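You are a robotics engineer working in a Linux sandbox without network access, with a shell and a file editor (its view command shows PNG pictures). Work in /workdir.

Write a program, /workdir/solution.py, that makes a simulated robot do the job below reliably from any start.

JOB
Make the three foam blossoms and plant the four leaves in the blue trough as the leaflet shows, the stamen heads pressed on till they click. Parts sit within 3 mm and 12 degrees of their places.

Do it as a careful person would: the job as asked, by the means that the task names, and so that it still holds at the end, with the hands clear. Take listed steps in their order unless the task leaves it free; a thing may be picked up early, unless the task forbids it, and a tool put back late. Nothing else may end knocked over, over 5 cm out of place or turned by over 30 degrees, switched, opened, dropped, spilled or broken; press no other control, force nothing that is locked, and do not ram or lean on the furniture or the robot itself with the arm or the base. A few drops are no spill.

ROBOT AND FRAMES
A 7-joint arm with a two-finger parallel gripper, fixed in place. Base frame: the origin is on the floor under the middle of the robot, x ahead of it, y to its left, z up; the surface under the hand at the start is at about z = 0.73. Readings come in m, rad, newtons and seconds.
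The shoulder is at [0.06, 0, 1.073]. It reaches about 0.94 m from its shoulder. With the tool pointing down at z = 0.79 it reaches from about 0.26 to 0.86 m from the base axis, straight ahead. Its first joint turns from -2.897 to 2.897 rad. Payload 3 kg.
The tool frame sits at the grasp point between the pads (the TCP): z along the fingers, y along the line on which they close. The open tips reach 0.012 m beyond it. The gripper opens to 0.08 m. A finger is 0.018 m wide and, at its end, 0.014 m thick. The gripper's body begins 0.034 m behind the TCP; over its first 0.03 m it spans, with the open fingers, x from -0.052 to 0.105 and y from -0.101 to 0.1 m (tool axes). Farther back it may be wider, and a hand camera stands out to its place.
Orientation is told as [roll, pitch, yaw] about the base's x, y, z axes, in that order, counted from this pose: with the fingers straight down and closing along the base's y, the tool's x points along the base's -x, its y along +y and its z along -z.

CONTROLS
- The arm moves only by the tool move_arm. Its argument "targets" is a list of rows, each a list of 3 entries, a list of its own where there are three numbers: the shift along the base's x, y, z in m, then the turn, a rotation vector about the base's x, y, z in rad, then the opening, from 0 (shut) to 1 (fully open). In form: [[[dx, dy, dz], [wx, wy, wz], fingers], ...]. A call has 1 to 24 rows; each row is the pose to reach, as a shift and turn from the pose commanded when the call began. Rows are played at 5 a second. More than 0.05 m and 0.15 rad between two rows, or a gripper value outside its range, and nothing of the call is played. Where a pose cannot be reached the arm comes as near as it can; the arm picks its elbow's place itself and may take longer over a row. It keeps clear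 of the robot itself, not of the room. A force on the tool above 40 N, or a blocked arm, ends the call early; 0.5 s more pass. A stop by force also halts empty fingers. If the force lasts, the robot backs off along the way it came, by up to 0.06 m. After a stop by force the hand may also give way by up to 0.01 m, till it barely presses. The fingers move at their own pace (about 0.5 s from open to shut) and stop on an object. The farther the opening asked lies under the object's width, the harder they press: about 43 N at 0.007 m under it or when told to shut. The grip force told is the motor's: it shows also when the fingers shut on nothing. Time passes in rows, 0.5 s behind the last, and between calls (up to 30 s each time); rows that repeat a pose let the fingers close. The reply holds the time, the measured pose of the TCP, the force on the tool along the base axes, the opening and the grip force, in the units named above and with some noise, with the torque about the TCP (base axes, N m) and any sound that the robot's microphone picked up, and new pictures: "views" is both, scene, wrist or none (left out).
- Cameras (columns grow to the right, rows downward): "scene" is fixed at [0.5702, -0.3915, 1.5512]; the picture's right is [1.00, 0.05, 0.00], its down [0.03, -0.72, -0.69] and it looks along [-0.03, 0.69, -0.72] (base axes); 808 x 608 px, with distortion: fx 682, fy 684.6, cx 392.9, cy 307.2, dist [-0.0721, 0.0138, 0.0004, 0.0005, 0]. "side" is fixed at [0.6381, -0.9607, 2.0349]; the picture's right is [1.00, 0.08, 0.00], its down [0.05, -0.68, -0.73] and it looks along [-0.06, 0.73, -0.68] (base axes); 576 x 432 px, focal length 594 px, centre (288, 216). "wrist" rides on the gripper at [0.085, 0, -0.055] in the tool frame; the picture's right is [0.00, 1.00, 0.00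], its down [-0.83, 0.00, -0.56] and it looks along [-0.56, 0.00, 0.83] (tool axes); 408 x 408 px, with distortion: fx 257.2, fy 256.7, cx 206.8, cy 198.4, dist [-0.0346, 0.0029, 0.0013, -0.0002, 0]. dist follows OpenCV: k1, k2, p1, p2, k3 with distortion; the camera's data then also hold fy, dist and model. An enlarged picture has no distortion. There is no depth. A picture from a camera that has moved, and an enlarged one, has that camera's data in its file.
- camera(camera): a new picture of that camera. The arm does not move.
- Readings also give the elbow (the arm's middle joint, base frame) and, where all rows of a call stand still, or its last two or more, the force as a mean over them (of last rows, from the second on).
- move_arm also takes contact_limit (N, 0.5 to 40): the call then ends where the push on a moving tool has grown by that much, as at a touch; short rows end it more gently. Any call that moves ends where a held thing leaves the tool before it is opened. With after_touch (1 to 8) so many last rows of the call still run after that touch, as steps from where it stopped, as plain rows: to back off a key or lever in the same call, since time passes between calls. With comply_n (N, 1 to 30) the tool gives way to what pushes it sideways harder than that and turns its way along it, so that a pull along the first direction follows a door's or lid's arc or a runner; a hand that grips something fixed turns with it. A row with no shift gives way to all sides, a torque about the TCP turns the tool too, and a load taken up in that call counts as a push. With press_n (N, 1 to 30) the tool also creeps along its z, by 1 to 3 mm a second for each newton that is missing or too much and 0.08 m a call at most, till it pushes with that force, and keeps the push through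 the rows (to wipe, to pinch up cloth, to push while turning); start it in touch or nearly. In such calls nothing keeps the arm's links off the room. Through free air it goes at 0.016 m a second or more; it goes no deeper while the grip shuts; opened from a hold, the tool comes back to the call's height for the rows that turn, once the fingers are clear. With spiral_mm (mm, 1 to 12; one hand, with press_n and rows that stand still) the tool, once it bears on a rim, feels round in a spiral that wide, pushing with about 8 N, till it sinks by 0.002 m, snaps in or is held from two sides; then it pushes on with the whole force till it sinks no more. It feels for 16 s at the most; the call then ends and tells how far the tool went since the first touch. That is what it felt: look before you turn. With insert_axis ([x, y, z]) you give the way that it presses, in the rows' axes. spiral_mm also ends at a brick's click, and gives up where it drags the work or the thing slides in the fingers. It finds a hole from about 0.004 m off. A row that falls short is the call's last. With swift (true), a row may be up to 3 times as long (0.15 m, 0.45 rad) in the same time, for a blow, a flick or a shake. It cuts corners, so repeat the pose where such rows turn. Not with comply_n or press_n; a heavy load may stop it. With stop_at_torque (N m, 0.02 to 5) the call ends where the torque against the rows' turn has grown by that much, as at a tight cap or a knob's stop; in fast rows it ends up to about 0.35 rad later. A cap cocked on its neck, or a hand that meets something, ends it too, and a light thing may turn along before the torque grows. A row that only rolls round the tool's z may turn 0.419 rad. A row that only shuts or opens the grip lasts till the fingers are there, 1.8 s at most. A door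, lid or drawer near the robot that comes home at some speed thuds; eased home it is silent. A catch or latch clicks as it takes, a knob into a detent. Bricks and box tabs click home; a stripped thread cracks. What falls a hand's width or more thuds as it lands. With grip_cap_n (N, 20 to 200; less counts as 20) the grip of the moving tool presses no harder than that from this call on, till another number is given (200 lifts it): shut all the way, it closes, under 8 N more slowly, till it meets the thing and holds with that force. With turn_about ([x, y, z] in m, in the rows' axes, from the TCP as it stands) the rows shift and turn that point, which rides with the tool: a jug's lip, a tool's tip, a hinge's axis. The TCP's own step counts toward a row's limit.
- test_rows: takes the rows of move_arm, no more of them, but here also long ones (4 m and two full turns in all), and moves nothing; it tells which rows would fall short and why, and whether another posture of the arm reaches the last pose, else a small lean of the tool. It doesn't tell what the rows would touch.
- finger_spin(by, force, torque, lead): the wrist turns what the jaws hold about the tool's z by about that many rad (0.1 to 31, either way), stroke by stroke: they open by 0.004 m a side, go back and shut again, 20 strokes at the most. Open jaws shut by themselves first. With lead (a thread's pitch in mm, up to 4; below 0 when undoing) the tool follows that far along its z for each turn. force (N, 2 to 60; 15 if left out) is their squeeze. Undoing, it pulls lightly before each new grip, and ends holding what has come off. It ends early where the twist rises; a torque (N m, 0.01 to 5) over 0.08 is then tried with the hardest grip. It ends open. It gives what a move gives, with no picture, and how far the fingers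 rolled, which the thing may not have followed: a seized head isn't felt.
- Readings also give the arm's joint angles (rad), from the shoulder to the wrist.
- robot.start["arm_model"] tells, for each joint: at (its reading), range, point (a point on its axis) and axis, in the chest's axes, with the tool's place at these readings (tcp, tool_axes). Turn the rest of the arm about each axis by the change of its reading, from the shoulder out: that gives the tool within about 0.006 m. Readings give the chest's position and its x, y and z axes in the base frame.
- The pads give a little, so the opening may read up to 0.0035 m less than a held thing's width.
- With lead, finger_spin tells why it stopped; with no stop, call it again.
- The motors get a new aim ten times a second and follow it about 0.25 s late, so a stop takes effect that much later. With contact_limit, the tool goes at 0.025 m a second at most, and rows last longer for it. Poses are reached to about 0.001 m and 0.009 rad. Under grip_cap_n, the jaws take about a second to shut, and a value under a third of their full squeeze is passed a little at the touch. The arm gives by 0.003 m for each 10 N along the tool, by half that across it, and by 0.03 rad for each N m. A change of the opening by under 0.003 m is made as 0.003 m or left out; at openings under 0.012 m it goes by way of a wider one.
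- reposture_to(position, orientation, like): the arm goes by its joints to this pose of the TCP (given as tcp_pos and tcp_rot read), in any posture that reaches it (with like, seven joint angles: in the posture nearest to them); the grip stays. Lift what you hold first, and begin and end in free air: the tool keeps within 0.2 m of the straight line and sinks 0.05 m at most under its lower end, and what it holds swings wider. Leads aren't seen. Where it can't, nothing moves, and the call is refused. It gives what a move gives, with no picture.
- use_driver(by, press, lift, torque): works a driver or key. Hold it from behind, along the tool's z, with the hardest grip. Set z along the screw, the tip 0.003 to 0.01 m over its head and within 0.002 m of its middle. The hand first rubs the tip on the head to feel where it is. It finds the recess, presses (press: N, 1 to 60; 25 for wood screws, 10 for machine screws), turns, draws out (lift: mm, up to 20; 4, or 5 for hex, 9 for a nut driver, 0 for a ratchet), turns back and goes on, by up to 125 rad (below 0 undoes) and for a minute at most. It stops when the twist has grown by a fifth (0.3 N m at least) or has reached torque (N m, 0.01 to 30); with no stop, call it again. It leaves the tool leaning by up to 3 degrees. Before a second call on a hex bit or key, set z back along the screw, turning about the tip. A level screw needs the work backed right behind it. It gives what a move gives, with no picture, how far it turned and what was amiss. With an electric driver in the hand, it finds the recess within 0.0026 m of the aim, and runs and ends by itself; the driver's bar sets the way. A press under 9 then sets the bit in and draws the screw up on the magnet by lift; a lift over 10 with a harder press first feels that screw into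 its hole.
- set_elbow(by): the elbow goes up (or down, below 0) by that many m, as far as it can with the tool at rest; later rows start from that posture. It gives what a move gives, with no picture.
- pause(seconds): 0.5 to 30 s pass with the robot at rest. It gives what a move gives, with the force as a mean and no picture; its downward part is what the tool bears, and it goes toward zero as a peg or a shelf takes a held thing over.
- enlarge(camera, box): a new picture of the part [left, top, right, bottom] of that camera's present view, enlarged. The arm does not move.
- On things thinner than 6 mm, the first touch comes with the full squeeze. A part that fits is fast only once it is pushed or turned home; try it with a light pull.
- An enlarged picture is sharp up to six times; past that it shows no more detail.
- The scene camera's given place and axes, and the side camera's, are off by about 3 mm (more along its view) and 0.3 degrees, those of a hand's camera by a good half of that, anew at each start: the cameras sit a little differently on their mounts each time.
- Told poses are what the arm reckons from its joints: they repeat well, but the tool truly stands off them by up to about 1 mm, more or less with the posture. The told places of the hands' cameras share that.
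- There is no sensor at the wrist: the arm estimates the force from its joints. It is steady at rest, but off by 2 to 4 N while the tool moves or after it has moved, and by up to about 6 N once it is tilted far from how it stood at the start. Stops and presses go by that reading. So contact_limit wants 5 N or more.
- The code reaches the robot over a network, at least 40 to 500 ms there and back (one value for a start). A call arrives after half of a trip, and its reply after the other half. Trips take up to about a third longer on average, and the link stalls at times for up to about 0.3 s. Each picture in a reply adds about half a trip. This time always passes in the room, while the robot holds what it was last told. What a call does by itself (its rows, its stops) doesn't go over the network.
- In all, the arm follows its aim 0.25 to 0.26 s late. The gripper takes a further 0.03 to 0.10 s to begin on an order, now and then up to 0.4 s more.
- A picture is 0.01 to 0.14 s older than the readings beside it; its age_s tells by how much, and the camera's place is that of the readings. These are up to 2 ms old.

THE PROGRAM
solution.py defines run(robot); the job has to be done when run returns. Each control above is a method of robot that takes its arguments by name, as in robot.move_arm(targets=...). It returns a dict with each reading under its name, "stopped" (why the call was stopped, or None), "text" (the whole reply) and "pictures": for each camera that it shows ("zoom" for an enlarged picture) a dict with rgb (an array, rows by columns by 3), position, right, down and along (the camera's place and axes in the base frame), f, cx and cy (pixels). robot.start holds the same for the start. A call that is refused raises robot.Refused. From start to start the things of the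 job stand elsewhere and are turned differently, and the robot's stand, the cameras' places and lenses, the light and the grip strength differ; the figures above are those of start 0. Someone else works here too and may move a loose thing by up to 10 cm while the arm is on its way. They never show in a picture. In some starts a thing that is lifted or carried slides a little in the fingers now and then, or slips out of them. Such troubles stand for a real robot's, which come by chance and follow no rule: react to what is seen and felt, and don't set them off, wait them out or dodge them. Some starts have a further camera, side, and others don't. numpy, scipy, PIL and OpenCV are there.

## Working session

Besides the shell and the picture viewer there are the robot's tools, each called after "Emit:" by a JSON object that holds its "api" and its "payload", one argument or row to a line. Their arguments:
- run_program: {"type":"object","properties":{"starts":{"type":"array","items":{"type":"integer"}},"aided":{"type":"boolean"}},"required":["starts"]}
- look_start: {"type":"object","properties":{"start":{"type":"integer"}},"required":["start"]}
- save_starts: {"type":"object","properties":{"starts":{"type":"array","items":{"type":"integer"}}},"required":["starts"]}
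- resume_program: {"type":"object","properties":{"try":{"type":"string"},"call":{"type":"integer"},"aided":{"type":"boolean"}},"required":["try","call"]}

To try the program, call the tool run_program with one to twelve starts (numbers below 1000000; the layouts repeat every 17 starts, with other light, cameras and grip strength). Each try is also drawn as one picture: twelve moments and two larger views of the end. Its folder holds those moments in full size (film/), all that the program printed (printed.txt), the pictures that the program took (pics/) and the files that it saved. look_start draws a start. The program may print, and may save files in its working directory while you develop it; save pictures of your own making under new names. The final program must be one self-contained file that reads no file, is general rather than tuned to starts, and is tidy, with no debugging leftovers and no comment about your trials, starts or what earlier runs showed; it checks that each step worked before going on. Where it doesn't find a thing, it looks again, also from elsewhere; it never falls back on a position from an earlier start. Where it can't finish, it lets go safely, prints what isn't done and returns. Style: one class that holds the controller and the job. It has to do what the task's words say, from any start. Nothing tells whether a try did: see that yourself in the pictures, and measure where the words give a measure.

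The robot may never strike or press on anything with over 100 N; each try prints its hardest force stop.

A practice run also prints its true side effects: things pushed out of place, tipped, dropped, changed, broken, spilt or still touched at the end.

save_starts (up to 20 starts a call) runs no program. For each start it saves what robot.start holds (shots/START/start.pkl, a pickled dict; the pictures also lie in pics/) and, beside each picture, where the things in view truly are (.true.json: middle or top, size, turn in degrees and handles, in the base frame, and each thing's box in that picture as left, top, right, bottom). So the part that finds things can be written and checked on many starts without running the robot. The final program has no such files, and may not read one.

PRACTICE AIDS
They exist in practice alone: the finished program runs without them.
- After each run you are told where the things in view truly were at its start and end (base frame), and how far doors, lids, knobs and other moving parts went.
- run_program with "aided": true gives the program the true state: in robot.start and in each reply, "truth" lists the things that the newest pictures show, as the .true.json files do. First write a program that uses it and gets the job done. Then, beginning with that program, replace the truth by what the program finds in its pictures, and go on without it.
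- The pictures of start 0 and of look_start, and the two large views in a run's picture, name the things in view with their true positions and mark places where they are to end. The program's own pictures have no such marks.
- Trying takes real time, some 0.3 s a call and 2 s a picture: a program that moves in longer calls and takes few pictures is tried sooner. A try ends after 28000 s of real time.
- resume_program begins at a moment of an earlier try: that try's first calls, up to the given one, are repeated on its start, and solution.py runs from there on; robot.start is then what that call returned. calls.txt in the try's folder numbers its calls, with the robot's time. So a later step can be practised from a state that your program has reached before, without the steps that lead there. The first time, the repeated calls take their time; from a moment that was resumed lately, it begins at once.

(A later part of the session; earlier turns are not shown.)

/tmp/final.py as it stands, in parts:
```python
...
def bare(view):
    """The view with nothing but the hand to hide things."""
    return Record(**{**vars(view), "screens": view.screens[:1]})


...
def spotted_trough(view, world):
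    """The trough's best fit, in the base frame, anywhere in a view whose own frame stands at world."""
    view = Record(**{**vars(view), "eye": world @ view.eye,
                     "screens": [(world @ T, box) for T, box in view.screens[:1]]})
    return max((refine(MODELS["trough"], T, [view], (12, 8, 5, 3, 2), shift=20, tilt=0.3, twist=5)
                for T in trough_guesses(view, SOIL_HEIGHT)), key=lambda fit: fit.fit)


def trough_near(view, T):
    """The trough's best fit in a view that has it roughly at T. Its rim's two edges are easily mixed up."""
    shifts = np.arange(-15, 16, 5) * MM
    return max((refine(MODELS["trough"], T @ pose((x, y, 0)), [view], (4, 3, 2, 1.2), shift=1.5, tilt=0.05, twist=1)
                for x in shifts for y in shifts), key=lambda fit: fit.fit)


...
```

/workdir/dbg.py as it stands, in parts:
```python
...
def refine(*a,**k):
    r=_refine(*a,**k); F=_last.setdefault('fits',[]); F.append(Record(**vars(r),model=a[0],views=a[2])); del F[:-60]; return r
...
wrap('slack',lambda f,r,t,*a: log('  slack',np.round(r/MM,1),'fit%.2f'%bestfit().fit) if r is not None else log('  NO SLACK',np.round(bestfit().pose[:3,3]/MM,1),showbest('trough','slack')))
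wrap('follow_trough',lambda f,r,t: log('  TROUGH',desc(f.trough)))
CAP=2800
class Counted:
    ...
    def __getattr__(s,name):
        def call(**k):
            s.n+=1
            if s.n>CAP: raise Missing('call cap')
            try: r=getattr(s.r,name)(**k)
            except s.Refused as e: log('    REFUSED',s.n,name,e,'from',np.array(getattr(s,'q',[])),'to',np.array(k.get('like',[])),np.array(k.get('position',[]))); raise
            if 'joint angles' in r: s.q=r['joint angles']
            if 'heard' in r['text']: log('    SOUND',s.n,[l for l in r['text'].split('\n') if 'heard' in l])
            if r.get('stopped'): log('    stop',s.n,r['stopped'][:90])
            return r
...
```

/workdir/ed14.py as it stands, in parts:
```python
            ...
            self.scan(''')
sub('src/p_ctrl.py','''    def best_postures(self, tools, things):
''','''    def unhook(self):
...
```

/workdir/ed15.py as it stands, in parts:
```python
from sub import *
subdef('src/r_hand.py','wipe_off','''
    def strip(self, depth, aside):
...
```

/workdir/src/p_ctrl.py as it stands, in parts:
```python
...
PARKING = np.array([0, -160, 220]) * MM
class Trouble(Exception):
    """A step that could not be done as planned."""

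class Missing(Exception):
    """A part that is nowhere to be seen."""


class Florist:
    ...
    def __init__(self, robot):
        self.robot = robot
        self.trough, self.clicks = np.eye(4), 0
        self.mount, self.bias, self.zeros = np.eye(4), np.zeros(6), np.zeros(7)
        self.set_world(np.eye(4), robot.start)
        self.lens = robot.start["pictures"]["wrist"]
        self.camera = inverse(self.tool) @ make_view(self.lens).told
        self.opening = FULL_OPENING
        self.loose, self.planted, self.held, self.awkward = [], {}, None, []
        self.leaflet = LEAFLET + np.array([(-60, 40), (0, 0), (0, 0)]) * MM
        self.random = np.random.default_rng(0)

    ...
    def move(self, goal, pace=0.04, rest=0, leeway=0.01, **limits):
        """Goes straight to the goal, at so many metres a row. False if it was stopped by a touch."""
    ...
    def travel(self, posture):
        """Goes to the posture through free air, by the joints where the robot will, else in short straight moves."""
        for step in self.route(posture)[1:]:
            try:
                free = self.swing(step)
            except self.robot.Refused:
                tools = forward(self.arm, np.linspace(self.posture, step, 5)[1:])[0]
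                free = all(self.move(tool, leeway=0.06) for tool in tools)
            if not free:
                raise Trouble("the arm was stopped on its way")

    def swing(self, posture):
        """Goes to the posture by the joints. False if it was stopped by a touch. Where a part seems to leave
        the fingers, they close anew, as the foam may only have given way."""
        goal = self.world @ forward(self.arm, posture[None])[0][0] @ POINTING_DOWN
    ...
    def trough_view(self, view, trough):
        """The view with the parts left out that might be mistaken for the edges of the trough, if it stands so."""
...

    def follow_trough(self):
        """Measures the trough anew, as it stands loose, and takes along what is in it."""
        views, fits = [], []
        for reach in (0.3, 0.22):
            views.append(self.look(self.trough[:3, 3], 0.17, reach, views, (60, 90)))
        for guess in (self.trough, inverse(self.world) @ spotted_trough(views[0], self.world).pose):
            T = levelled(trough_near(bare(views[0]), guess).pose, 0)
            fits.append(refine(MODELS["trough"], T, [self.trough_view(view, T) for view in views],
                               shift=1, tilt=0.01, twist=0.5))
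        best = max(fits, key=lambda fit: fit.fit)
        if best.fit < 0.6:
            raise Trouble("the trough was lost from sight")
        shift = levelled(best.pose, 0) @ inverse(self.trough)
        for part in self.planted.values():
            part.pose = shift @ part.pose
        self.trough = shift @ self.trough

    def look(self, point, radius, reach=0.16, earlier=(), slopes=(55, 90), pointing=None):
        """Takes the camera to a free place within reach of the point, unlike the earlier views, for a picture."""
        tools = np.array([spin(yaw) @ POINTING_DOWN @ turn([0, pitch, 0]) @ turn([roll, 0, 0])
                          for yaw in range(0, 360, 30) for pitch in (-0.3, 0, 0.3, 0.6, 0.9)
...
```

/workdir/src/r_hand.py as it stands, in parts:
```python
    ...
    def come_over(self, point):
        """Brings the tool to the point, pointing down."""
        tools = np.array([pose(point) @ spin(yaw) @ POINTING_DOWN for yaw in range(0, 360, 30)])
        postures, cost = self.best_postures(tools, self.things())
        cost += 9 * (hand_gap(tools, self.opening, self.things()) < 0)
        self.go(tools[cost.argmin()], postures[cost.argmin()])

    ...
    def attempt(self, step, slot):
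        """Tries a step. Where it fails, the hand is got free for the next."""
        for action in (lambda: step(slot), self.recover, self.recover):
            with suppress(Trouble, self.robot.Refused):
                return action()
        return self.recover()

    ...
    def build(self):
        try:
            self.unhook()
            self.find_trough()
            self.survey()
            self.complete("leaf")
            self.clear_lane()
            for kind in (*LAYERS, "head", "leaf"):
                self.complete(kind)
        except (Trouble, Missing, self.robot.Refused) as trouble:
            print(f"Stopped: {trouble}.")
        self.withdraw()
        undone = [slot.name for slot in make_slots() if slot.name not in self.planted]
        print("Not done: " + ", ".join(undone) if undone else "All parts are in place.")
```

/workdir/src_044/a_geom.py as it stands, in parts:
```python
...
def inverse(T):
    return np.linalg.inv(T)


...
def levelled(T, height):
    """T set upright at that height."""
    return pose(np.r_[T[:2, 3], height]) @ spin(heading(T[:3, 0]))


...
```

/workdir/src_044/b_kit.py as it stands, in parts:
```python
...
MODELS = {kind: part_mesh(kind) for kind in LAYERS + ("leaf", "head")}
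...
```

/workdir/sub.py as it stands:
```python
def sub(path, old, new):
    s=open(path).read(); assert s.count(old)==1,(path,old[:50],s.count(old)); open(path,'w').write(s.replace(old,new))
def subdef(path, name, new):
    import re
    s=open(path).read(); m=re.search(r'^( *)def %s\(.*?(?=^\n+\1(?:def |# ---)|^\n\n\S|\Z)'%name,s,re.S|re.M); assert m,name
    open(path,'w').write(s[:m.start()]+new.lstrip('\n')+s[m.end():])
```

```bash
cd /workdir && cp -r src src_051 && cat > ed16.py <<'E'
from sub import *
P='src/p_ctrl.py'; R='src/r_hand.py'
sub(P,'''class Missing(Exception):
    """A part that is nowhere to be seen."""''','''class Impasse(Exception):
    """Something that ends the job, as no further try could help."""''')
sub(P,"self.trough, self.clicks = np.eye(4), 0","self.trough, self.clicks, self.bumps = np.eye(4), 0, 0")
sub(P,'''                free = all(self.move(tool, leeway=0.06) for tool in tools)
            if not free:
                raise Trouble("the arm was stopped on its way")
''','''                free = all(self.move(tool, leeway=0.06) for tool in tools)
            if not free:
                self.bumps += 1
                if self.bumps > 5:
                    raise Impasse("the arm keeps meeting things that it does not know of")
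                raise Trouble("the arm was stopped on its way")
''')
subdef(P,'follow_trough','''
    def follow_trough(self):
        """Measures the trough anew, as it stands loose, and takes along what is in it."""
        for reaches in ((0.3, 0.22), (0.4, 0.3), (0.3, 0.22)):
            views, fits = [], []
            for reach in reaches:
                views.append(self.look(self.trough[:3, 3], 0.17, reach, views, (60, 90)))
            for guess in (self.trough, inverse(self.world) @ spotted_trough(views[0], self.world).pose):
                T = levelled(trough_near(bare(views[0]), guess).pose, 0)
                fits.append(refine(MODELS["trough"], T, [self.trough_view(view, T) for view in views],
                                   shift=1, tilt=0.01, twist=0.5))
            best = max(fits, key=lambda fit: fit.fit)
            if best.fit >= 0.6:
                shift = levelled(best.pose, 0) @ inverse(self.trough)
                for part in self.planted.values():
                    part.pose = shift @ part.pose
                self.trough = shift @ self.trough
                return
        raise Impasse("the trough was lost from sight")
''')
sub(R,'raise Missing(','raise Impasse(')
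sub(R,'except (Trouble, Missing, self','except (Trouble, Impasse, self')
sub(R,'''            with suppress(Trouble, self.robot.Refused):
                self.come_over(PARKING)''','''            with suppress(Trouble, Impasse, self.robot.Refused):
                self.come_over(PARKING)''')
s=open('dbg.py').read().replace('Missing','Impasse'); open('dbg.py','w').write(s)
E
python3 ed16.py && grep -n "Missing" src/*.py t*.py dbg.py; awk 'length>120{print FILENAME": "FNR}' src/*.py; cat src/[a-z]_*.py > /tmp/final.py && python3 -m pyflakes /tmp/final.py 2>&1 | head; python3 -c "import ast;ast.parse(open('/tmp/final.py').read())"; sh b.sh; cat src/a_geom.py src/b_kit.py
```

```text
t2.py:9:    except (Trouble,Missing) as e: log(e)
python3.13: No module named pyflakes
"""Builds the foam blossom kit: leaves, calyxes, petal layers and stamen heads, in the leaflet's order."""
import re
from contextlib import suppress
from types import SimpleNamespace as Record

import cv2
import numpy as np
from scipy.ndimage import distance_transform_edt
from scipy.spatial import cKDTree
from scipy.spatial.transform import Rotation

MM = 0.001
UP = np.array([0.0, 0.0, 1.0])


# ---------------------------------------------------------------- poses (4 x 4 matrices)

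def unit(v):
    v = np.asarray(v, float)
    return v / np.maximum(np.linalg.norm(v, axis=-1, keepdims=True), 1e-12)


def pose(position=(0, 0, 0), axes=np.eye(3)):
    T = np.eye(4)
    T[:3, :3], T[:3, 3] = axes, position
    return T


def turn(vector):
    return pose(axes=cv2.Rodrigues(np.asarray(vector, float))[0])


def spin(degrees):
    return turn(UP * np.radians(degrees))


def shifted(T, shift):
    return pose(shift) @ T


def nudged(T, step, pivot=(0, 0, 0)):
    """T shifted by step[:3] and turned by step[3:6], in the outer frame, about a pivot of its own."""
    return pose(apply(T, pivot) + step[:3], turn(step[3:6])[:3, :3] @ T[:3, :3]) @ inverse(pose(pivot))


def inverse(T):
    return np.linalg.inv(T)


def apply(T, points):
    return np.asarray(points, float) @ T[:3, :3].T + T[:3, 3]


def rotation_between(A, B):
    return Rotation.from_matrix(B[:3, :3] @ A[:3, :3].T).as_rotvec()


def distance(A, B):
    return float(np.linalg.norm(A[:3, 3] - B[:3, 3]))


def angle(a, b):
    return float(np.degrees(np.arccos(np.clip(unit(a) @ unit(b), -1, 1))))


def heading(v):
    return float(np.degrees(np.arctan2(v[1], v[0])))


def bearing(degrees):
    return np.array([np.cos(np.radians(degrees)), np.sin(np.radians(degrees)), 0.0])


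def levelled(T, height):
    """T set upright at that height."""
    return pose(np.r_[T[:2, 3], height]) @ spin(heading(T[:3, 0]))


def wrapped(degrees, period=360.0):
    return (degrees + period / 2) % period - period / 2


def frame(z, x):
    """Axes with the given z, and x as near to the given one as can be."""
    z = unit(z)
    y = unit(np.cross(z, x))
    return np.column_stack([np.cross(y, z), y, z])


# ---------------------------------------------------------------- meshes (built in mm)

def grid_faces(rows, columns, closed):
    i, j = np.meshgrid(np.arange(rows - 1), np.arange(columns - (not closed)), indexing="ij")
    a, b = (i * columns + j).ravel(), (i * columns + (j + 1) % columns).ravel()
    return np.concatenate([np.column_stack([a, b, b + columns]), np.column_stack([a, b + columns, a + columns])])


def surface(points, closed=False):
    points = np.asarray(points, float)
    return points.reshape(-1, 3), grid_faces(*points.shape[:2], closed)


def lathe(profile, at=(0, 0), sides=20):
    """The solid of revolution of (radius, height) pairs."""
    a = np.linspace(0, 2 * np.pi, sides, endpoint=False)
    rings = [np.column_stack([at[0] + max(r, 0.01) * np.cos(a), at[1] + max(r, 0.01) * np.sin(a), z + 0 * a])
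             for r, z in profile]
    return surface(rings, closed=True)


def spread_out(points, count):
    """So many of the points, as far apart as may be."""
    chosen, apart = [], np.linalg.norm(points - points.mean(0), axis=1) + 1
    for _ in range(count):
        chosen.append(points[apart.argmax()])
        apart = np.minimum(apart, np.linalg.norm(points - chosen[-1], axis=1))
    return np.array(chosen)


def mesh(pieces, spacing, crease=35):
    """Joins pieces, and lays sample points along all edges that could show as a contour."""
    starts = np.cumsum([0] + [len(v) for v, _ in pieces])
    vertices = np.concatenate([v for v, _ in pieces]) * MM
    faces = np.concatenate([f + s for (_, f), s in zip(pieces, starts)])
    corners = vertices[faces]
    normals = unit(np.cross(corners[:, 1] - corners[:, 0], corners[:, 2] - corners[:, 0]) * 1e9)
    sides = {}
    for index, face in enumerate(faces):
        for k in range(3):
            sides.setdefault(tuple(sorted((face[k], face[k - 1]))), []).append(index)
    ends, beside = np.array(list(sides)), np.array([(f[0], f[-1]) for f in sides.values()])
    bend = np.sum(normals[beside[:, 0]] * normals[beside[:, 1]], 1)
    sharp = (beside[:, 0] == beside[:, 1]) | (bend < np.cos(np.radians(crease)))
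    length = np.linalg.norm(vertices[ends[:, 1]] - vertices[ends[:, 0]], axis=1) / MM
    count = np.ceil(length / spacing).astype(int) * (length > 0.1) * (sharp | (bend < 0.99999))
    edge = np.repeat(np.arange(len(ends)), count)
    share = np.concatenate([(np.arange(n) + 0.5) / n for n in count if n])[:, None]
    first, second = vertices[ends[edge, 0]], vertices[ends[edge, 1]]
    points = first + (second - first) * share
    return Record(vertices=vertices, faces=faces, normals=normals, points=points, tangents=unit(second - first),
                  beside=beside[edge], sharp=sharp[edge], hull=spread_out(points, 120),
                  middle=(vertices.min(0) + vertices.max(0)) / 2)


# ---------------------------------------------------------------- the kit (mm)
# The trough's frame: origin in the middle of the soil, x along it to the right, y towards the leaflet.

HOLES = ((-125, -30), (-45, -30), (45, -30), (125, -30))
LEAF_HEADINGS = (-145, -105, -75, -35)
STEMS = ((-95, 22, 30), (0, 22, 48), (95, 22, 30))
PIN_LENGTH, LEAF_PIN, SHANK = 40.3, 16 * MM, 12 * MM
LAYERS = ("calyx", "large", "medium", "small")
NAMES = dict(leaf="leaf", calyx="calyx", large="large petal layer", medium="medium petal layer",
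             small="small petal layer", head="stamen head")
LAYER_HEADINGS = dict(calyx=0, large=0, medium=36, small=0)
HUBS = dict(calyx=(7.55, 11.8), large=(6.2, 7.2), medium=(6.2, 7.2), small=(6.2, 7.2))
# A blade: its thickness, its cupping, and along its rib the radius, the height and the half width.
BLADES = dict(
    calyx=(0.6, 0.19, [(5.3, 9.7, 3.5), (7.1, 9.8, 4.5), (8.9, 9.7, 4.7), (11.2, 9.4, 4.0), (13.6, 9.0, 2.7),
                       (15.3, 8.6, 1.5), (16.5, 8.3, 0.6), (17.1, 8.1, 0.1)]),
    large=(0.95, 0.1, [(5.0, 1.3, 2.5), (9.3, 1.3, 6.5), (13.6, 1.8, 8.3), (19.2, 3.2, 10.1), (24.4, 5.8, 10.6),
                       (27.6, 8.7, 8.4), (29.3, 11.1, 5.0), (30.0, 12.3, 0.6)]),
    medium=(0.95, 0.1, [(3.9, 0.9, 2.5), (8.0, 1.2, 5.3), (12.0, 1.9, 7.0), (17.1, 3.7, 8.8), (21.4, 6.9, 8.8),
                        (23.7, 10.3, 6.7), (24.5, 12.9, 4.1), (24.6, 14.2, 0.6)]),
    small=(0.95, 0.12, [(3.6, 1.1, 2.0), (7.2, 1.1, 4.3), (10.8, 2.0, 5.8), (15.0, 4.5, 7.3), (18.1, 8.2, 6.9),
                        (19.6, 11.5, 5.1), (20.0, 14.0, 3.2), (20.1, 15.2, 0.4)]),
    leaf=(0.8, 0.16, [(1.1, 9.5, 2.5), (8.3, 14.1, 9.1), (15.9, 17.8, 12.9), (26.6, 21.6, 13.6), (37.7, 23.8, 10.2),
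                      (46.2, 24.4, 5.9), (51.9, 24.2, 2.3), (54.7, 24.0, 0.3)]))


def blade(kind, degrees=0):
    thickness, cupping, stations = BLADES[kind]
    radius, height, half = np.array(stations).T[:, :, None]
    slope = np.arctan2(np.gradient(height, axis=0), np.gradient(radius, axis=0))
    across = np.array([-1, -0.5, 0, 0.5, 1, 1, 0.5, 0, -0.5, -1])
    lift = cupping * half * across ** 2 + np.repeat([0.5, -0.5], 5) * thickness
    points = np.dstack([radius - np.sin(slope) * lift, half * across, height + np.cos(slope) * lift])
    return surface(apply(spin(degrees), points), closed=True)


def part_mesh(kind):
    if kind == "leaf":
        return mesh([lathe([(0, -16), (1.55, -16), (3, -14), (3, 0), (6, 0), (6, 17), (4, 20), (0, 20)], sides=16),
                     blade(kind)], 1.5)
    if kind == "head":
        return mesh([lathe([(2.2, 1), (3.2, 0), (5.6, 0), (6.1, 0.5), (6.1, 8.1), (6, 8.1), (5.6, 10.9), (4.9, 10.9),
                            (7.7, 21), (7.1, 22.2), (3.6, 23.6), (0, 24.4)])], 1.0)
    radius, height = HUBS[kind]
    hub = lathe([(2.18, 0), (radius, 0), (radius, height), (2.18, height), (2.18, 0)])
    return mesh([hub] + [blade(kind, 72 * k) for k in range(5)], 1.5)


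def trough_mesh():
    def outline(length, width, radius, z):
        return [(sx * (length - radius) + radius * np.cos(a), sy * (width - radius) + radius * np.sin(a), z)
                for k, (sx, sy) in enumerate([(1, 1), (-1, 1), (-1, -1), (1, -1)])
                for a in (np.linspace(0, 1, 5) + k) * np.pi / 2]
    pieces = [surface([outline(147, 50, 12, -40), outline(147, 50, 12, 0), outline(142.8, 45.8, 7.9, 0)], closed=True),
              surface([outline(142.8, 45.8, 7.9, -0.01), outline(0.04, 0.04, 0.02, -0.01)], closed=True)]
    pieces += [lathe([(5.25, 0), (3.2, 0)], hole, 16) for hole in HOLES]
    return mesh(pieces + stem_pieces(), 3)


def stem_pieces():
    return [lathe([(2.9, 0), (2.9, z - 5), (5.6, z), (1.75, z), (1.75, z + PIN_LENGTH - 2), (0.4, z + PIN_LENGTH)],
                  (x, y), 12) for x, y, z in STEMS]


MODELS = {kind: part_mesh(kind) for kind in LAYERS + ("leaf", "head")}
MODELS.update(trough=trough_mesh(), stems=mesh(stem_pieces(), 1))
```

Emit:
{"api": "run_program", "payload": {
  "starts": [85,86,87,88,89,90,91,92,93,94]
}}

```text
start 85: the program ran to its end; ended at 2201 s after 1477 calls; force stops 0; side effects: none; picture: runs/052_start85/film.png
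truly, at the start (base frame, m): calyx middle [0.358, 0.471, 0.742], turned -120.0 degrees; large petal layer middle [0.419, 0.75, 0.742], turned -120.0 degrees; medium petal layer middle [0.287, 0.539, 0.743], turned 120.0 degrees; small petal layer middle [0.478, 0.445, 0.744], turned -141.0 degrees; calyx middle [0.43, 0.472, 0.742], turned 124.0 degrees; large petal layer middle [0.295, 0.694, 0.742], turned 26.0 degrees; medium petal layer middle [0.392, 0.619, 0.743], turned -11.0 degrees; small petal layer middle [0.52, 0.397, 0.744], turned 140.0 degrees; calyx middle [0.583, 0.597, 0.742], turned 15.0 degrees; large petal layer middle [0.332, 0.806, 0.736], turned -136.0 degrees; medium petal layer middle [0.459, 0.667, 0.743], turned -138.0 degrees; small petal layer middle [0.585, 0.33, 0.744], turned 55.0 degrees; leaf pick middle [0.596, 0.127, 0.744], turned -65.0 degrees; leaf pick middle [0.783, 0.033, 0.745], turned 45.0 degrees; leaf pick middle [0.636, 0.105, 0.749], turned -119.0 degrees; leaf pick middle [0.838, 0.341, 0.751], turned 64.0 degrees
truly, at the end (base frame, m): calyx middle [0.693, 0.39, 0.812], turned 172.0 degrees; large petal layer middle [0.559, 0.523, 0.824], turned -115.0 degrees; medium petal layer middle [0.695, 0.391, 0.832], turned 64.0 degrees; small petal layer middle [0.559, 0.523, 0.84], turned -116.0 degrees; calyx middle [0.627, 0.458, 0.83], turned 99.0 degrees; large petal layer middle [0.627, 0.456, 0.842], turned -45.0 degrees; medium petal layer middle [0.628, 0.457, 0.85], turned -8.0 degrees; small petal layer middle [0.626, 0.457, 0.858], turned 170.0 degrees; calyx middle [0.561, 0.524, 0.812], turned 25.0 degrees; large petal layer middle [0.693, 0.389, 0.824], turned -117.0 degrees; medium petal layer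 middle [0.559, 0.523, 0.832], turned -152.0 degrees; small petal layer middle [0.693, 0.39, 0.84], turned 99.0 degrees; leaf pick middle [0.476, 0.511, 0.779], turned 173.0 degrees; leaf pick middle [0.609, 0.366, 0.779], turned -120.0 degrees; leaf pick middle [0.683, 0.307, 0.779], turned -80.0 degrees; leaf pick middle [0.536, 0.439, 0.779], turned -150.0 degrees
planted 19

start 86: the program ran to its end; ended at 1590 s after 1248 calls; force stops 0; side effects: none; picture: runs/052_start86/film.png
truly, at the start (base frame, m): calyx middle [0.326, 0.41, 0.742], turned 12.0 degrees; large petal layer middle [0.19, 0.544, 0.742], turned -45.0 degrees; medium petal layer middle [0.24, 0.477, 0.743], turned -63.0 degrees; small petal layer middle [0.367, 0.335, 0.744], turned 9.0 degrees; calyx middle [0.424, 0.537, 0.742], turned -71.0 degrees; large petal layer middle [0.174, 0.669, 0.736], turned 41.0 degrees; medium petal layer middle [0.321, 0.549, 0.743], turned -11.0 degrees; small petal layer middle [0.432, 0.289, 0.744], turned -2.0 degrees; calyx middle [0.649, 0.378, 0.742], turned -117.0 degrees; large petal layer middle [0.263, 0.754, 0.736], turned 100.0 degrees; medium petal layer middle [0.418, 0.654, 0.743], turned -35.0 degrees; small petal layer middle [0.512, 0.24, 0.744], turned -44.0 degrees; leaf pick middle [0.697, 0.246, 0.744], turned -74.0 degrees; leaf pick middle [0.741, -0.04, 0.745], turned 78.0 degrees; leaf pick middle [0.614, 0.02, 0.748], turned 43.0 degrees; leaf pick middle [0.861, 0.256, 0.751], turned 141.0 degrees
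truly, at the end (base frame, m): calyx middle [0.625, 0.318, 0.812], turned -44.0 degrees; large petal layer middle [0.49, 0.453, 0.824], turned -44.0 degrees; medium petal layer middle [0.623, 0.318, 0.832], turned -82.0 degrees; small petal layer middle [0.49, 0.454, 0.84], turned 25.0 degrees; calyx middle [0.555, 0.385, 0.83], turned -119.0 degrees; large petal layer middle [0.624, 0.318, 0.824], turned -45.0 degrees; medium petal layer middle [0.557, 0.386, 0.85], turned -8.0 degrees; small petal layer middle [0.624, 0.32, 0.84], turned 29.0 degrees; calyx middle [0.49, 0.452, 0.812], turned -45.0 degrees; large petal layer middle [0.557, 0.387, 0.842], turned 28.0 degrees; medium petal layer middle [0.49, 0.452, 0.832], turned -86.0 degrees; small petal layer middle [0.557, 0.386, 0.858], turned -46.0 degrees; leaf pick middle [0.613, 0.236, 0.779], turned -79.0 degrees; leaf pick middle [0.406, 0.442, 0.779], turned 171.0 degrees; leaf pick middle [0.538, 0.296, 0.779], turned -120.0 degrees; leaf pick middle [0.465, 0.369, 0.779], turned -150.0 degrees
planted 19

start 87: the program ran to its end; ended at 1371 s after 1109 calls; force stops 0; side effects: none; picture: runs/052_start87/film.png
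truly, at the start (base frame, m): calyx middle [0.141, 0.491, 0.742], turned -98.0 degrees; large petal layer middle [-0.016, 0.648, 0.742], turned -25.0 degrees; medium petal layer middle [0.02, 0.553, 0.743], turned 109.0 degrees; small petal layer middle [0.191, 0.459, 0.744], turned -27.0 degrees; calyx middle [0.425, 0.583, 0.742], turned 131.0 degrees; large petal layer middle [0.039, 0.77, 0.738], turned -48.0 degrees; medium petal layer middle [0.222, 0.721, 0.743], turned 74.0 degrees; small petal layer middle [0.255, 0.395, 0.744], turned -2.0 degrees; calyx middle [0.361, 0.595, 0.742], turned 29.0 degrees; large petal layer middle [0.102, 0.836, 0.737], turned -132.0 degrees; medium petal layer middle [0.249, 0.803, 0.737], turned 50.0 degrees; small petal layer middle [0.317, 0.36, 0.744], turned 47.0 degrees; leaf pick middle [0.514, 0.292, 0.751], turned 64.0 degrees; leaf pick middle [0.712, 0.247, 0.746], turned -9.0 degrees; leaf pick middle [0.654, 0.338, 0.751], turned 5.0 degrees; leaf pick middle [0.622, 0.41, 0.749], turned -132.0 degrees
truly, at the end (base frame, m): calyx middle [0.444, 0.426, 0.812], turned 172.0 degrees; large petal layer middle [0.311, 0.558, 0.824], turned -52.0 degrees; medium petal layer middle [0.02, 0.553, 0.743], turned 109.0 degrees; small petal layer middle [0.191, 0.459, 0.744], turned -27.0 degrees; calyx middle [0.377, 0.494, 0.83], turned 101.0 degrees; large petal layer middle [0.377, 0.491, 0.842], turned -116.0 degrees; medium petal layer middle [0.222, 0.721, 0.743], turned 74.0 degrees; small petal layer middle [0.255, 0.395, 0.744], turned -2.0 degrees; calyx middle [0.31, 0.56, 0.812], turned 101.0 degrees; large petal layer middle [0.063, 0.95, 0.736], turned -3.0 degrees; medium petal layer middle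 [0.249, 0.803, 0.737], turned 50.0 degrees; small petal layer middle [0.317, 0.36, 0.744], turned 47.0 degrees; leaf pick middle [0.227, 0.545, 0.779], turned 174.0 degrees; leaf pick middle [0.287, 0.475, 0.779], turned -152.0 degrees; leaf pick middle [0.435, 0.342, 0.779], turned -79.0 degrees; leaf pick middle [0.361, 0.401, 0.779], turned -120.0 degrees
GAVE UP the large petal layer of blossom 3 could not be put in place
planted 9

start 88: the program ran to its end; ended at 1787 s after 1296 calls; force stops 0; side effects: none; picture: runs/052_start88/film.png
truly, at the start (base frame, m): calyx middle [0.325, 0.45, 0.742], turned -123.0 degrees; large petal layer middle [0.148, 0.638, 0.736], turned 51.0 degrees; medium petal layer middle [0.228, 0.445, 0.743], turned -137.0 degrees; small petal layer middle [0.515, 0.521, 0.744], turned -144.0 degrees; calyx middle [0.442, 0.553, 0.742], turned 165.0 degrees; large petal layer middle [0.257, 0.612, 0.742], turned -20.0 degrees; medium petal layer middle [0.346, 0.547, 0.743], turned 48.0 degrees; small petal layer middle [0.46, 0.267, 0.744], turned -177.0 degrees; calyx middle [0.311, 0.388, 0.742], turned -47.0 degrees; large petal layer middle [0.235, 0.718, 0.736], turned 91.0 degrees; medium petal layer middle [0.408, 0.677, 0.743], turned 14.0 degrees; small petal layer middle [0.524, 0.237, 0.744], turned 131.0 degrees; leaf pick middle [0.621, 0.006, 0.735], turned 168.0 degrees; leaf pick middle [0.836, 0.295, 0.745], turned 157.0 degrees; leaf pick middle [0.686, 0.232, 0.743], turned 163.0 degrees; leaf pick middle [0.752, 0.265, 0.758], turned -45.0 degrees
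truly, at the end (base frame, m): calyx middle [0.554, 0.387, 0.83], turned 173.0 degrees; large petal layer middle [0.557, 0.387, 0.842], turned 29.0 degrees; medium petal layer middle [0.622, 0.32, 0.832], turned 137.0 degrees; small petal layer middle [0.622, 0.319, 0.84], turned 172.0 degrees; calyx middle [0.487, 0.454, 0.812], turned 172.0 degrees; large petal layer middle [0.624, 0.318, 0.824], turned -43.0 degrees; medium petal layer middle [0.49, 0.453, 0.832], turned -8.0 degrees; small petal layer middle [0.488, 0.454, 0.84], turned 171.0 degrees; calyx middle [0.623, 0.317, 0.812], turned -117.0 degrees; large petal layer middle [0.49, 0.455, 0.824], turned 29.0 degrees; medium petal layer middle [0.557, 0.386, 0.85], turned -8.0 degrees; small petal layer middle [0.556, 0.387, 0.858], turned 99.0 degrees; leaf pick middle [0.405, 0.441, 0.779], turned 173.0 degrees; leaf pick middle [0.465, 0.369, 0.779], turned -151.0 degrees; leaf pick middle [0.612, 0.236, 0.779], turned -80.0 degrees; leaf pick middle [0.538, 0.295, 0.779], turned -120.0 degrees
planted 19

start 89: the program ran to its end; ended at 1929 s after 1377 calls; force stops 0; side effects: none; picture: runs/052_start89/film.png
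truly, at the start (base frame, m): calyx middle [0.536, 0.509, 0.742], turned -86.0 degrees; large petal layer middle [0.223, 0.542, 0.742], turned 21.0 degrees; medium petal layer middle [0.247, 0.382, 0.739], turned 69.0 degrees; small petal layer middle [0.482, 0.55, 0.744], turned 62.0 degrees; calyx middle [0.433, 0.489, 0.742], turned 127.0 degrees; large petal layer middle [0.282, 0.602, 0.742], turned -53.0 degrees; medium petal layer middle [0.303, 0.457, 0.743], turned 166.0 degrees; small petal layer middle [0.52, 0.262, 0.744], turned 134.0 degrees; calyx middle [0.575, 0.467, 0.742], turned -169.0 degrees; large petal layer middle [0.374, 0.658, 0.742], turned -86.0 degrees; medium petal layer middle [0.368, 0.526, 0.743], turned 53.0 degrees; small petal layer middle [0.554, 0.19, 0.744], turned -159.0 degrees; leaf pick middle [0.614, 0.013, 0.752], turned -34.0 degrees; leaf pick middle [0.649, -0.035, 0.744], turned -138.0 degrees; leaf pick middle [0.832, 0.145, 0.751], turned -25.0 degrees; leaf pick middle [0.848, 0.261, 0.745], turned -49.0 degrees
truly, at the end (base frame, m): calyx middle [0.591, 0.349, 0.83], turned -115.0 degrees; large petal layer middle [0.66, 0.284, 0.824], turned -45.0 degrees; medium petal layer middle [0.66, 0.284, 0.832], turned -9.0 degrees; small petal layer middle [0.525, 0.419, 0.84], turned 27.0 degrees; calyx middle [0.658, 0.285, 0.812], turned 103.0 degrees; large petal layer middle [0.591, 0.35, 0.842], turned -117.0 degrees; medium petal layer middle [0.591, 0.352, 0.85], turned 135.0 degrees; small petal layer middle [0.59, 0.351, 0.858], turned 172.0 degrees; calyx middle [0.523, 0.417, 0.812], turned -116.0 degrees; large petal layer middle [0.524, 0.417, 0.824], turned -114.0 degrees; medium petal layer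 middle [0.525, 0.419, 0.832], turned 63.0 degrees; small petal layer middle [0.658, 0.284, 0.84], turned 172.0 degrees; leaf pick middle [0.5, 0.334, 0.779], turned -151.0 degrees; leaf pick middle [0.441, 0.407, 0.779], turned 170.0 degrees; leaf pick middle [0.647, 0.201, 0.779], turned -82.0 degrees; leaf pick middle [0.574, 0.26, 0.779], turned -119.0 degrees
planted 19

start 90: the program ran to its end; ended at 2213 s after 1460 calls; force stops 0; side effects: none; picture: runs/052_start90/film.png
truly, at the start (base frame, m): calyx middle [0.203, 0.447, 0.742], turned 129.0 degrees; large petal layer middle [0.029, 0.647, 0.736], turned -130.0 degrees; medium petal layer middle [0.163, 0.511, 0.743], turned 158.0 degrees; small petal layer middle [0.536, 0.457, 0.744], turned -2.0 degrees; calyx middle [0.26, 0.424, 0.742], turned -160.0 degrees; large petal layer middle [0.217, 0.754, 0.742], turned -59.0 degrees; medium petal layer middle [0.215, 0.584, 0.743], turned -11.0 degrees; small petal layer middle [0.309, 0.356, 0.744], turned 113.0 degrees; calyx middle [0.275, 0.526, 0.742], turned -23.0 degrees; large petal layer middle [0.081, 0.717, 0.736], turned 119.0 degrees; medium petal layer middle [0.282, 0.652, 0.743], turned 14.0 degrees; small petal layer middle [0.386, 0.278, 0.744], turned -30.0 degrees; leaf pick middle [0.579, 0.006, 0.733], turned -118.0 degrees; leaf pick middle [0.531, 0.043, 0.754], turned -17.0 degrees; leaf pick middle [0.771, 0.253, 0.751], turned 19.0 degrees; leaf pick middle [0.76, 0.149, 0.745], turned 179.0 degrees
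truly, at the end (base frame, m): calyx middle [0.449, 0.423, 0.83], turned 99.0 degrees; large petal layer middle [0.516, 0.355, 0.824], turned 174.0 degrees; medium petal layer middle [0.516, 0.355, 0.832], turned 135.0 degrees; small petal layer middle [0.451, 0.421, 0.858], turned -44.0 degrees; calyx middle [0.381, 0.489, 0.812], turned 171.0 degrees; large petal layer middle [0.383, 0.487, 0.824], turned -115.0 degrees; medium petal layer middle [0.451, 0.421, 0.85], turned -79.0 degrees; small petal layer middle [0.517, 0.355, 0.84], turned 100.0 degrees; calyx middle [0.518, 0.353, 0.812], turned -45.0 degrees; large petal layer middle [0.45, 0.423, 0.842], turned 101.0 degrees; medium petal layer middle [0.384, 0.489, 0.832], turned -7.0 degrees; small petal layer middle [0.384, 0.488, 0.84], turned -46.0 degrees; leaf pick middle [0.359, 0.404, 0.779], turned -150.0 degrees; leaf pick middle [0.505, 0.271, 0.779], turned -83.0 degrees; leaf pick middle [0.432, 0.331, 0.779], turned -120.0 degrees; leaf pick middle [0.3, 0.477, 0.779], turned 172.0 degrees
planted 19

start 91: the program ran to its end; ended at 1813 s after 1494 calls; force stops 0; side effects: none; picture: runs/052_start91/film.png
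truly, at the start (base frame, m): calyx middle [0.692, 0.428, 0.742], turned 99.0 degrees; large petal layer middle [0.261, 0.544, 0.742], turned -45.0 degrees; medium petal layer middle [0.404, 0.484, 0.743], turned -136.0 degrees; small petal layer middle [0.446, 0.408, 0.744], turned 121.0 degrees; calyx middle [0.48, 0.506, 0.742], turned 112.0 degrees; large petal layer middle [0.295, 0.621, 0.742], turned 20.0 degrees; medium petal layer middle [0.211, 0.474, 0.737], turned -130.0 degrees; small petal layer middle [0.522, 0.29, 0.744], turned 87.0 degrees; calyx middle [0.559, 0.54, 0.742], turned -118.0 degrees; large petal layer middle [0.408, 0.695, 0.742], turned -162.0 degrees; medium petal layer middle [0.435, 0.575, 0.743], turned 63.0 degrees; small petal layer middle [0.566, 0.226, 0.744], turned 23.0 degrees; leaf pick middle [0.603, 0.134, 0.751], turned -152.0 degrees; leaf pick middle [0.735, -0.037, 0.745], turned 16.0 degrees; leaf pick middle [0.83, 0.29, 0.751], turned -128.0 degrees; leaf pick middle [0.879, 0.276, 0.746], turned -105.0 degrees
truly, at the end (base frame, m): calyx middle [0.558, 0.454, 0.812], turned 171.0 degrees; large petal layer middle [0.626, 0.385, 0.842], turned -116.0 degrees; medium petal layer middle [0.558, 0.453, 0.832], turned -152.0 degrees; small petal layer middle [0.559, 0.455, 0.84], turned 98.0 degrees; calyx middle [0.694, 0.32, 0.812], turned 99.0 degrees; large petal layer middle [0.695, 0.318, 0.824], turned -44.0 degrees; medium petal layer middle [0.693, 0.32, 0.832], turned 134.0 degrees; small petal layer middle [0.628, 0.387, 0.858], turned 26.0 degrees; calyx middle [0.626, 0.385, 0.83], turned -117.0 degrees; large petal layer middle [0.558, 0.453, 0.824], turned 171.0 degrees; medium petal layer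 middle [0.627, 0.388, 0.85], turned 64.0 degrees; small petal layer middle [0.695, 0.32, 0.84], turned 28.0 degrees; leaf pick middle [0.683, 0.236, 0.779], turned -81.0 degrees; leaf pick middle [0.536, 0.368, 0.779], turned -150.0 degrees; leaf pick middle [0.477, 0.443, 0.779], turned 170.0 degrees; leaf pick middle [0.609, 0.295, 0.779], turned -120.0 degrees
planted 19

start 92: the program ran to its end; ended at 2113 s after 1348 calls; force stops 0; side effects: none; picture: runs/052_start92/film.png
truly, at the start (base frame, m): calyx middle [0.366, 0.493, 0.742], turned -31.0 degrees; large petal layer middle [0.211, 0.775, 0.736], turned -78.0 degrees; medium petal layer middle [0.334, 0.385, 0.743], turned -9.0 degrees; small petal layer middle [0.586, 0.535, 0.744], turned -71.0 degrees; calyx middle [0.395, 0.599, 0.742], turned 114.0 degrees; large petal layer middle [0.198, 0.646, 0.742], turned -61.0 degrees; medium petal layer middle [0.25, 0.436, 0.737], turned 61.0 degrees; small petal layer middle [0.432, 0.36, 0.744], turned -2.0 degrees; calyx middle [0.456, 0.653, 0.742], turned -154.0 degrees; large petal layer middle [0.293, 0.623, 0.742], turned -61.0 degrees; medium petal layer middle [0.388, 0.687, 0.743], turned 14.0 degrees; small petal layer middle [0.495, 0.297, 0.744], turned 23.0 degrees; leaf pick middle [0.529, 0.128, 0.724], turned -101.0 degrees; leaf pick middle [0.621, 0.279, 0.748], turned -106.0 degrees; leaf pick middle [0.828, 0.29, 0.751], turned 83.0 degrees; leaf pick middle [0.775, 0.354, 0.739], turned -25.0 degrees
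truly, at the end (base frame, m): calyx middle [0.558, 0.455, 0.83], turned -46.0 degrees; large petal layer middle [0.623, 0.389, 0.824], turned -116.0 degrees; medium petal layer middle [0.558, 0.457, 0.85], turned -5.0 degrees; small petal layer middle [0.623, 0.389, 0.84], turned -116.0 degrees; calyx middle [0.489, 0.525, 0.812], turned 98.0 degrees; large petal layer middle [0.556, 0.456, 0.842], turned -120.0 degrees; medium petal layer middle [0.624, 0.39, 0.832], turned -9.0 degrees; small petal layer middle [0.49, 0.524, 0.84], turned 26.0 degrees; calyx middle [0.621, 0.39, 0.812], turned 174.0 degrees; large petal layer middle [0.489, 0.523, 0.824], turned -115.0 degrees; medium petal layer middle [0.49, 0.524, 0.832], turned -8.0 degrees; small petal layer middle [0.557, 0.457, 0.858], turned 27.0 degrees; leaf pick middle [0.466, 0.439, 0.779], turned -150.0 degrees; leaf pick middle [0.611, 0.306, 0.779], turned -83.0 degrees; leaf pick middle [0.406, 0.512, 0.779], turned 172.0 degrees; leaf pick middle [0.539, 0.366, 0.779], turned -120.0 degrees
planted 19

start 93: the program ran to its end; ended at 1781 s after 1413 calls; force stops 0; side effects: none; picture: runs/052_start93/film.png
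truly, at the start (base frame, m): calyx middle [0.413, 0.521, 0.742], turned -43.0 degrees; large petal layer middle [0.139, 0.629, 0.736], turned 160.0 degrees; medium petal layer middle [0.227, 0.391, 0.738], turned 37.0 degrees; small petal layer middle [0.338, 0.378, 0.744], turned -28.0 degrees; calyx middle [0.372, 0.477, 0.742], turned -160.0 degrees; large petal layer middle [0.213, 0.571, 0.742], turned 77.0 degrees; medium petal layer middle [0.321, 0.549, 0.743], turned -11.0 degrees; small petal layer middle [0.437, 0.323, 0.744], turned 0.0 degrees; calyx middle [0.479, 0.579, 0.742], turned -9.0 degrees; large petal layer middle [0.311, 0.741, 0.741], turned -27.0 degrees; medium petal layer middle [0.388, 0.616, 0.743], turned 14.0 degrees; small petal layer middle [0.51, 0.225, 0.744], turned 151.0 degrees; leaf pick middle [0.764, -0.045, 0.745], turned 20.0 degrees; leaf pick middle [0.796, 0.264, 0.735], turned -118.0 degrees; leaf pick middle [0.647, 0.036, 0.751], turned -31.0 degrees; leaf pick middle [0.851, 0.195, 0.751], turned 15.0 degrees
truly, at the end (base frame, m): calyx middle [0.49, 0.452, 0.812], turned -44.0 degrees; large petal layer middle [0.555, 0.388, 0.842], turned 99.0 degrees; medium petal layer middle [0.624, 0.319, 0.832], turned -9.0 degrees; small petal layer middle [0.49, 0.453, 0.84], turned -46.0 degrees; calyx middle [0.554, 0.386, 0.83], turned 170.0 degrees; large petal layer middle [0.489, 0.454, 0.824], turned 27.0 degrees; medium petal layer middle [0.557, 0.386, 0.85], turned -9.0 degrees; small petal layer middle [0.556, 0.385, 0.858], turned -45.0 degrees; calyx middle [0.624, 0.32, 0.812], turned 27.0 degrees; large petal layer middle [0.624, 0.318, 0.824], turned -44.0 degrees; medium petal layer middle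 [0.49, 0.453, 0.832], turned -10.0 degrees; small petal layer middle [0.623, 0.32, 0.84], turned 97.0 degrees; leaf pick middle [0.405, 0.441, 0.779], turned 173.0 degrees; leaf pick middle [0.538, 0.295, 0.779], turned -120.0 degrees; leaf pick middle [0.611, 0.236, 0.779], turned -83.0 degrees; leaf pick middle [0.465, 0.368, 0.779], turned -150.0 degrees
planted 19

start 94: the program ran to its end; ended at 1782 s after 1417 calls; force stops 0; side effects: none; picture: runs/052_start94/film.png
truly, at the start (base frame, m): calyx middle [0.383, 0.616, 0.742], turned 65.0 degrees; large petal layer middle [0.084, 0.58, 0.742], turned -45.0 degrees; medium petal layer middle [0.075, 0.475, 0.738], turned 39.0 degrees; small petal layer middle [0.41, 0.553, 0.744], turned 64.0 degrees; calyx middle [0.233, 0.429, 0.742], turned -154.0 degrees; large petal layer middle [0.018, 0.653, 0.736], turned 73.0 degrees; medium petal layer middle [0.215, 0.584, 0.743], turned -11.0 degrees; small petal layer middle [0.335, 0.355, 0.744], turned 41.0 degrees; calyx middle [0.534, 0.466, 0.742], turned -69.0 degrees; large petal layer middle [0.199, 0.754, 0.742], turned -62.0 degrees; medium petal layer middle [0.333, 0.7, 0.741], turned -118.0 degrees; small petal layer middle [0.389, 0.261, 0.744], turned 23.0 degrees; leaf pick middle [0.438, 0.15, 0.751], turned 179.0 degrees; leaf pick middle [0.696, 0.261, 0.751], turned -117.0 degrees; leaf pick middle [0.787, 0.197, 0.749], turned 40.0 degrees; leaf pick middle [0.7, 0.318, 0.746], turned -93.0 degrees
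truly, at the end (base frame, m): calyx middle [0.452, 0.422, 0.83], turned 28.0 degrees; large petal layer middle [0.516, 0.353, 0.824], turned -116.0 degrees; medium petal layer middle [0.518, 0.355, 0.832], turned -8.0 degrees; small petal layer middle [0.518, 0.355, 0.84], turned 28.0 degrees; calyx middle [0.516, 0.355, 0.812], turned 171.0 degrees; large petal layer middle [0.451, 0.422, 0.842], turned 28.0 degrees; medium petal layer middle [0.383, 0.489, 0.832], turned -9.0 degrees; small petal layer middle [0.383, 0.489, 0.84], turned 26.0 degrees; calyx middle [0.384, 0.488, 0.812], turned -45.0 degrees; large petal layer middle [0.382, 0.488, 0.824], turned -116.0 degrees; medium petal layer middle [0.449, 0.421, 0.85], turned -152.0 degrees; small petal layer middle [0.451, 0.422, 0.858], turned 28.0 degrees; leaf pick middle [0.505, 0.271, 0.779], turned -82.0 degrees; leaf pick middle [0.359, 0.404, 0.779], turned -150.0 degrees; leaf pick middle [0.299, 0.477, 0.779], turned 172.0 degrees; leaf pick middle [0.432, 0.331, 0.779], turned -120.0 degrees
planted 19
```

```bash
cd /workdir && sh ev.sh 052_start85 052_start86 052_start87 052_start88 052_start89 052_start90 052_start91 052_start92 052_start93 052_start94; grep -n "large petal layer of blossom 3" runs/052_start87/log.txt | head -5
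```

```text
052_start85 V le4#99:Rr,Rr,Ss,Hh=0.5/6/4<4.2>= le3#272:S^s,Hh= le2#356:Ss,Hh= le1#447:Ssmsmsmsmsms,Hh=.... ca1#613:H[is not where it ],H^h= ca2#669:H^h= +... la1#773:Hhmh= + la3#859:H[is not in the fi],Hh=... + + +... + sm2#1088:H^h= sm3#1118:H^h=... he1#1167:R^r,Rr,Hh=!P + he3#1354:Rr,Hh=!P.... END 19 #1477 t
052_start86 V + le3#143:Ss,Hh= le2#229:Rr,S^s,Hh= le1#341:Ss,(bad 1.0 a5.3/80)Hh=.... + ca2#502:R^h= ca3#557:H^h=... + + +... me1#732:Hh=0.2/0/5 me2#773:H[is not in the fi],Hh= +.0.2/0/5.. + + sm3#937:H[is not in the fi],Hh=... + he2#1080:Hh=2.4/1/0!P +....0.8/5/4<-4.4>. END 19 #1248 t
052_start87 V le4#92:R^r,Ssmsmsmsmsms,Hh= le3#283:Ss,Hh= le2#370:Ss,Hh= le1#452:Ss,T(bad 0.9 a5.6/111)Hh=.... + ca2#612:Rh(bad 0.2 a1.3/9),(bad 0.4 a0.5/9)Hh= +... la1#770:Hhmh(bad 0.4 a0.2/7),=0.4/0/8 + la3#883:R[is not in the fi],[no way to take],[no way to take],[no way to take],[no way to take],[no way to take],[no way to take],[no way to take],[no way to take],[no way to take],[no way to take],[no way to take],[no way to take],[no way to take],[no way to take],[no way to take],[no way to take],[no way to take],[no way to take],[no way to take],[no way to take],[no way to take] GAVE UP the la END 9 #1109 t1
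052_start88 V + + le2#189:Rr,S^s,Ss,(bad 0.5 a6.0/153)Ss,(bad 0.9 a5.7/154)Hs,Hh= le1#456:Ss,(bad 0.5 a4.9/94)Hh=.... Noe#569:Rr + + +... + + +... + + +... sm1#968:Hh=2.1/1/0 + +... he1#1084:Hh=2.1/0/0!P he2#1148:Hh=2.1/1/0!P +.... END 19 #1296 t
052_start89 V le4#98:Ss,Hh= le3#169:Ssmr,Ss,Hh= le2#302:Rr,Ss,Hh= le1#423:Ssms,(bad 0.8 a5.4/82)Hh=.0.6/5/4<4.3>.... + + +... + + +... me1#824:Hhmhmh= + +... sm1#977:H^h= sm2#1009:R^hmhmh= +... he1#1117:H^h=!P he2#1180:Rr,Hhmh=!P he3#1290:Hh=2.8/1/0!P.... END 19 #1377 t
052_start90 V le4#96:Rr,S???s,(bad 1.1 a5.0/147)Hh= le3#237:Ss,Hh= le2#322:Ss,Hs,Hh= le1#446:Ss,(bad 0.9 a5.6/113)Hs,(bad 1.0 a5.4/112)Hh=.... Noe#628:Rr + + +... + + +... + + +... sm1#1062:H[is not where it ],H^h= sm2#1102:H[is not where it ],Hh= sm3#1147:H[is not where it ],R^h=... he1#1218:Rr,Hh=2.4/2/0!P he2#1309:Hh=2.4/2/0!P he3#1368:Hh=2.1/1/0!P.... END 19 #1460 t
052_start91 V le4#95:Rr,Rr,Ss,Hh= le3#248:Rr,Ss,Hh= le2#360:Ss,Hs,Rr,Rr,Ss,Hh= le1#593:(bad 0.8 a4.6/19)<19.4>=1.1/4/5<4.9>=.... ca1#673:Hh(bad 0.4 a0.7/20),(bad 0.5 a0.4/20)Hh= ca2#780:H^h= +... + + +... + + +... + + sm3#1186:H^h=... he1#1234:Hh=2.1/3/0!P + he3#1355:Rr,Hhmh=2.3/1/0!P.... END 19 #1494 t
052_start92 V le4#98:R^r,Ss,Hh= le3#220:Rs,Hh= le2#308:Ss,Hh= le1#396:Rr,Ss,(bad 0.2 a5.0/89)Hh=.... Noe#545:Rr + ca2#621:H^h= +... + + +... + + +... sm1#971:H^h= sm2#1001:H^h= sm3#1033:Hhmhmh=2.2/1/1... he1#1103:Hh=2.5/2/0!P he2#1163:Rr,Hh=2.6/2/0!P +.... END 19 #1348 t
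052_start93 V le4#97:R[can't be made ou],Rr,Ss,= le3#222:Ss,Hh= le2#303:Ss,Ss,(bad 0.7 a6.3/155)Hh= le1#440:Ssms,Hh=.... + ca2#591:H^h= +... + la2#725:H[is not in the fi],Hh= la3#786:H[is not in the fi],H[is not in the fi],H[is not in the fi],Hh=... + + +... sm1#1051:H^[is not in the fi],Hh= + +... + he2#1252:Hh=2.1/1/0!P he3#1305:H[is not where it ],Hh=2.3/2/0!P.... END 19 #1413 t
052_start94 V le4#97:Rr,Ssmsmsmsmsms,Hh= le3#265:Rr,Ss,Hh= le2#387:Ss,Hh= le1#468:Rr,Ss,(bad 0.5 a4.7/98)Hh=.... Noe#625:R^r ca1#654:R^h= + +... la1#799:H[is not where it ],Hh= la2#850:H[is not where it ],Hh= la3#889:H[is not where it ],Hh=... + + +... sm1#1085:H^h= + +... he1#1208:Hh=2.1/1/0!P he2#1271:Hh=3.0/1/0!P he3#1329:Hh=2.5/3/0!P.... END 19 #1417 t
253:== large petal layer of blossom 3 cpu154 real1351 #883 t1101 tcp[ -1.7  13.9 114. ] ln8 w69.5 g0.1 F[ 1.3  0.8 -1.7]
260:== large petal layer of blossom 3 cpu157 real1382 #917 t1151 tcp[-439.3   31.7  137.7] ln35 w75.4 g0.1 F[ 1.3  0.8 -1.2]
263:== large petal layer of blossom 3 cpu157 real1383 #918 t1154 tcp[-439.4   31.8  167.8] ln34 w75.4 g0.1 F[ 2.8  0.3 -1.1]
267:== large petal layer of blossom 3 cpu158 real1390 #927 t1165 tcp[-516.5   70.4   39.7] ln55 w75.4 g0.0 F[ 3.6 -0.1  0. ]
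273:== large petal layer of blossom 3 cpu161 real1402 #943 t1183 tcp[ 44.1 -19.8 177.4] ln35 w75.4 g0.1 F[-0.1 -0.1 -1.9]
```

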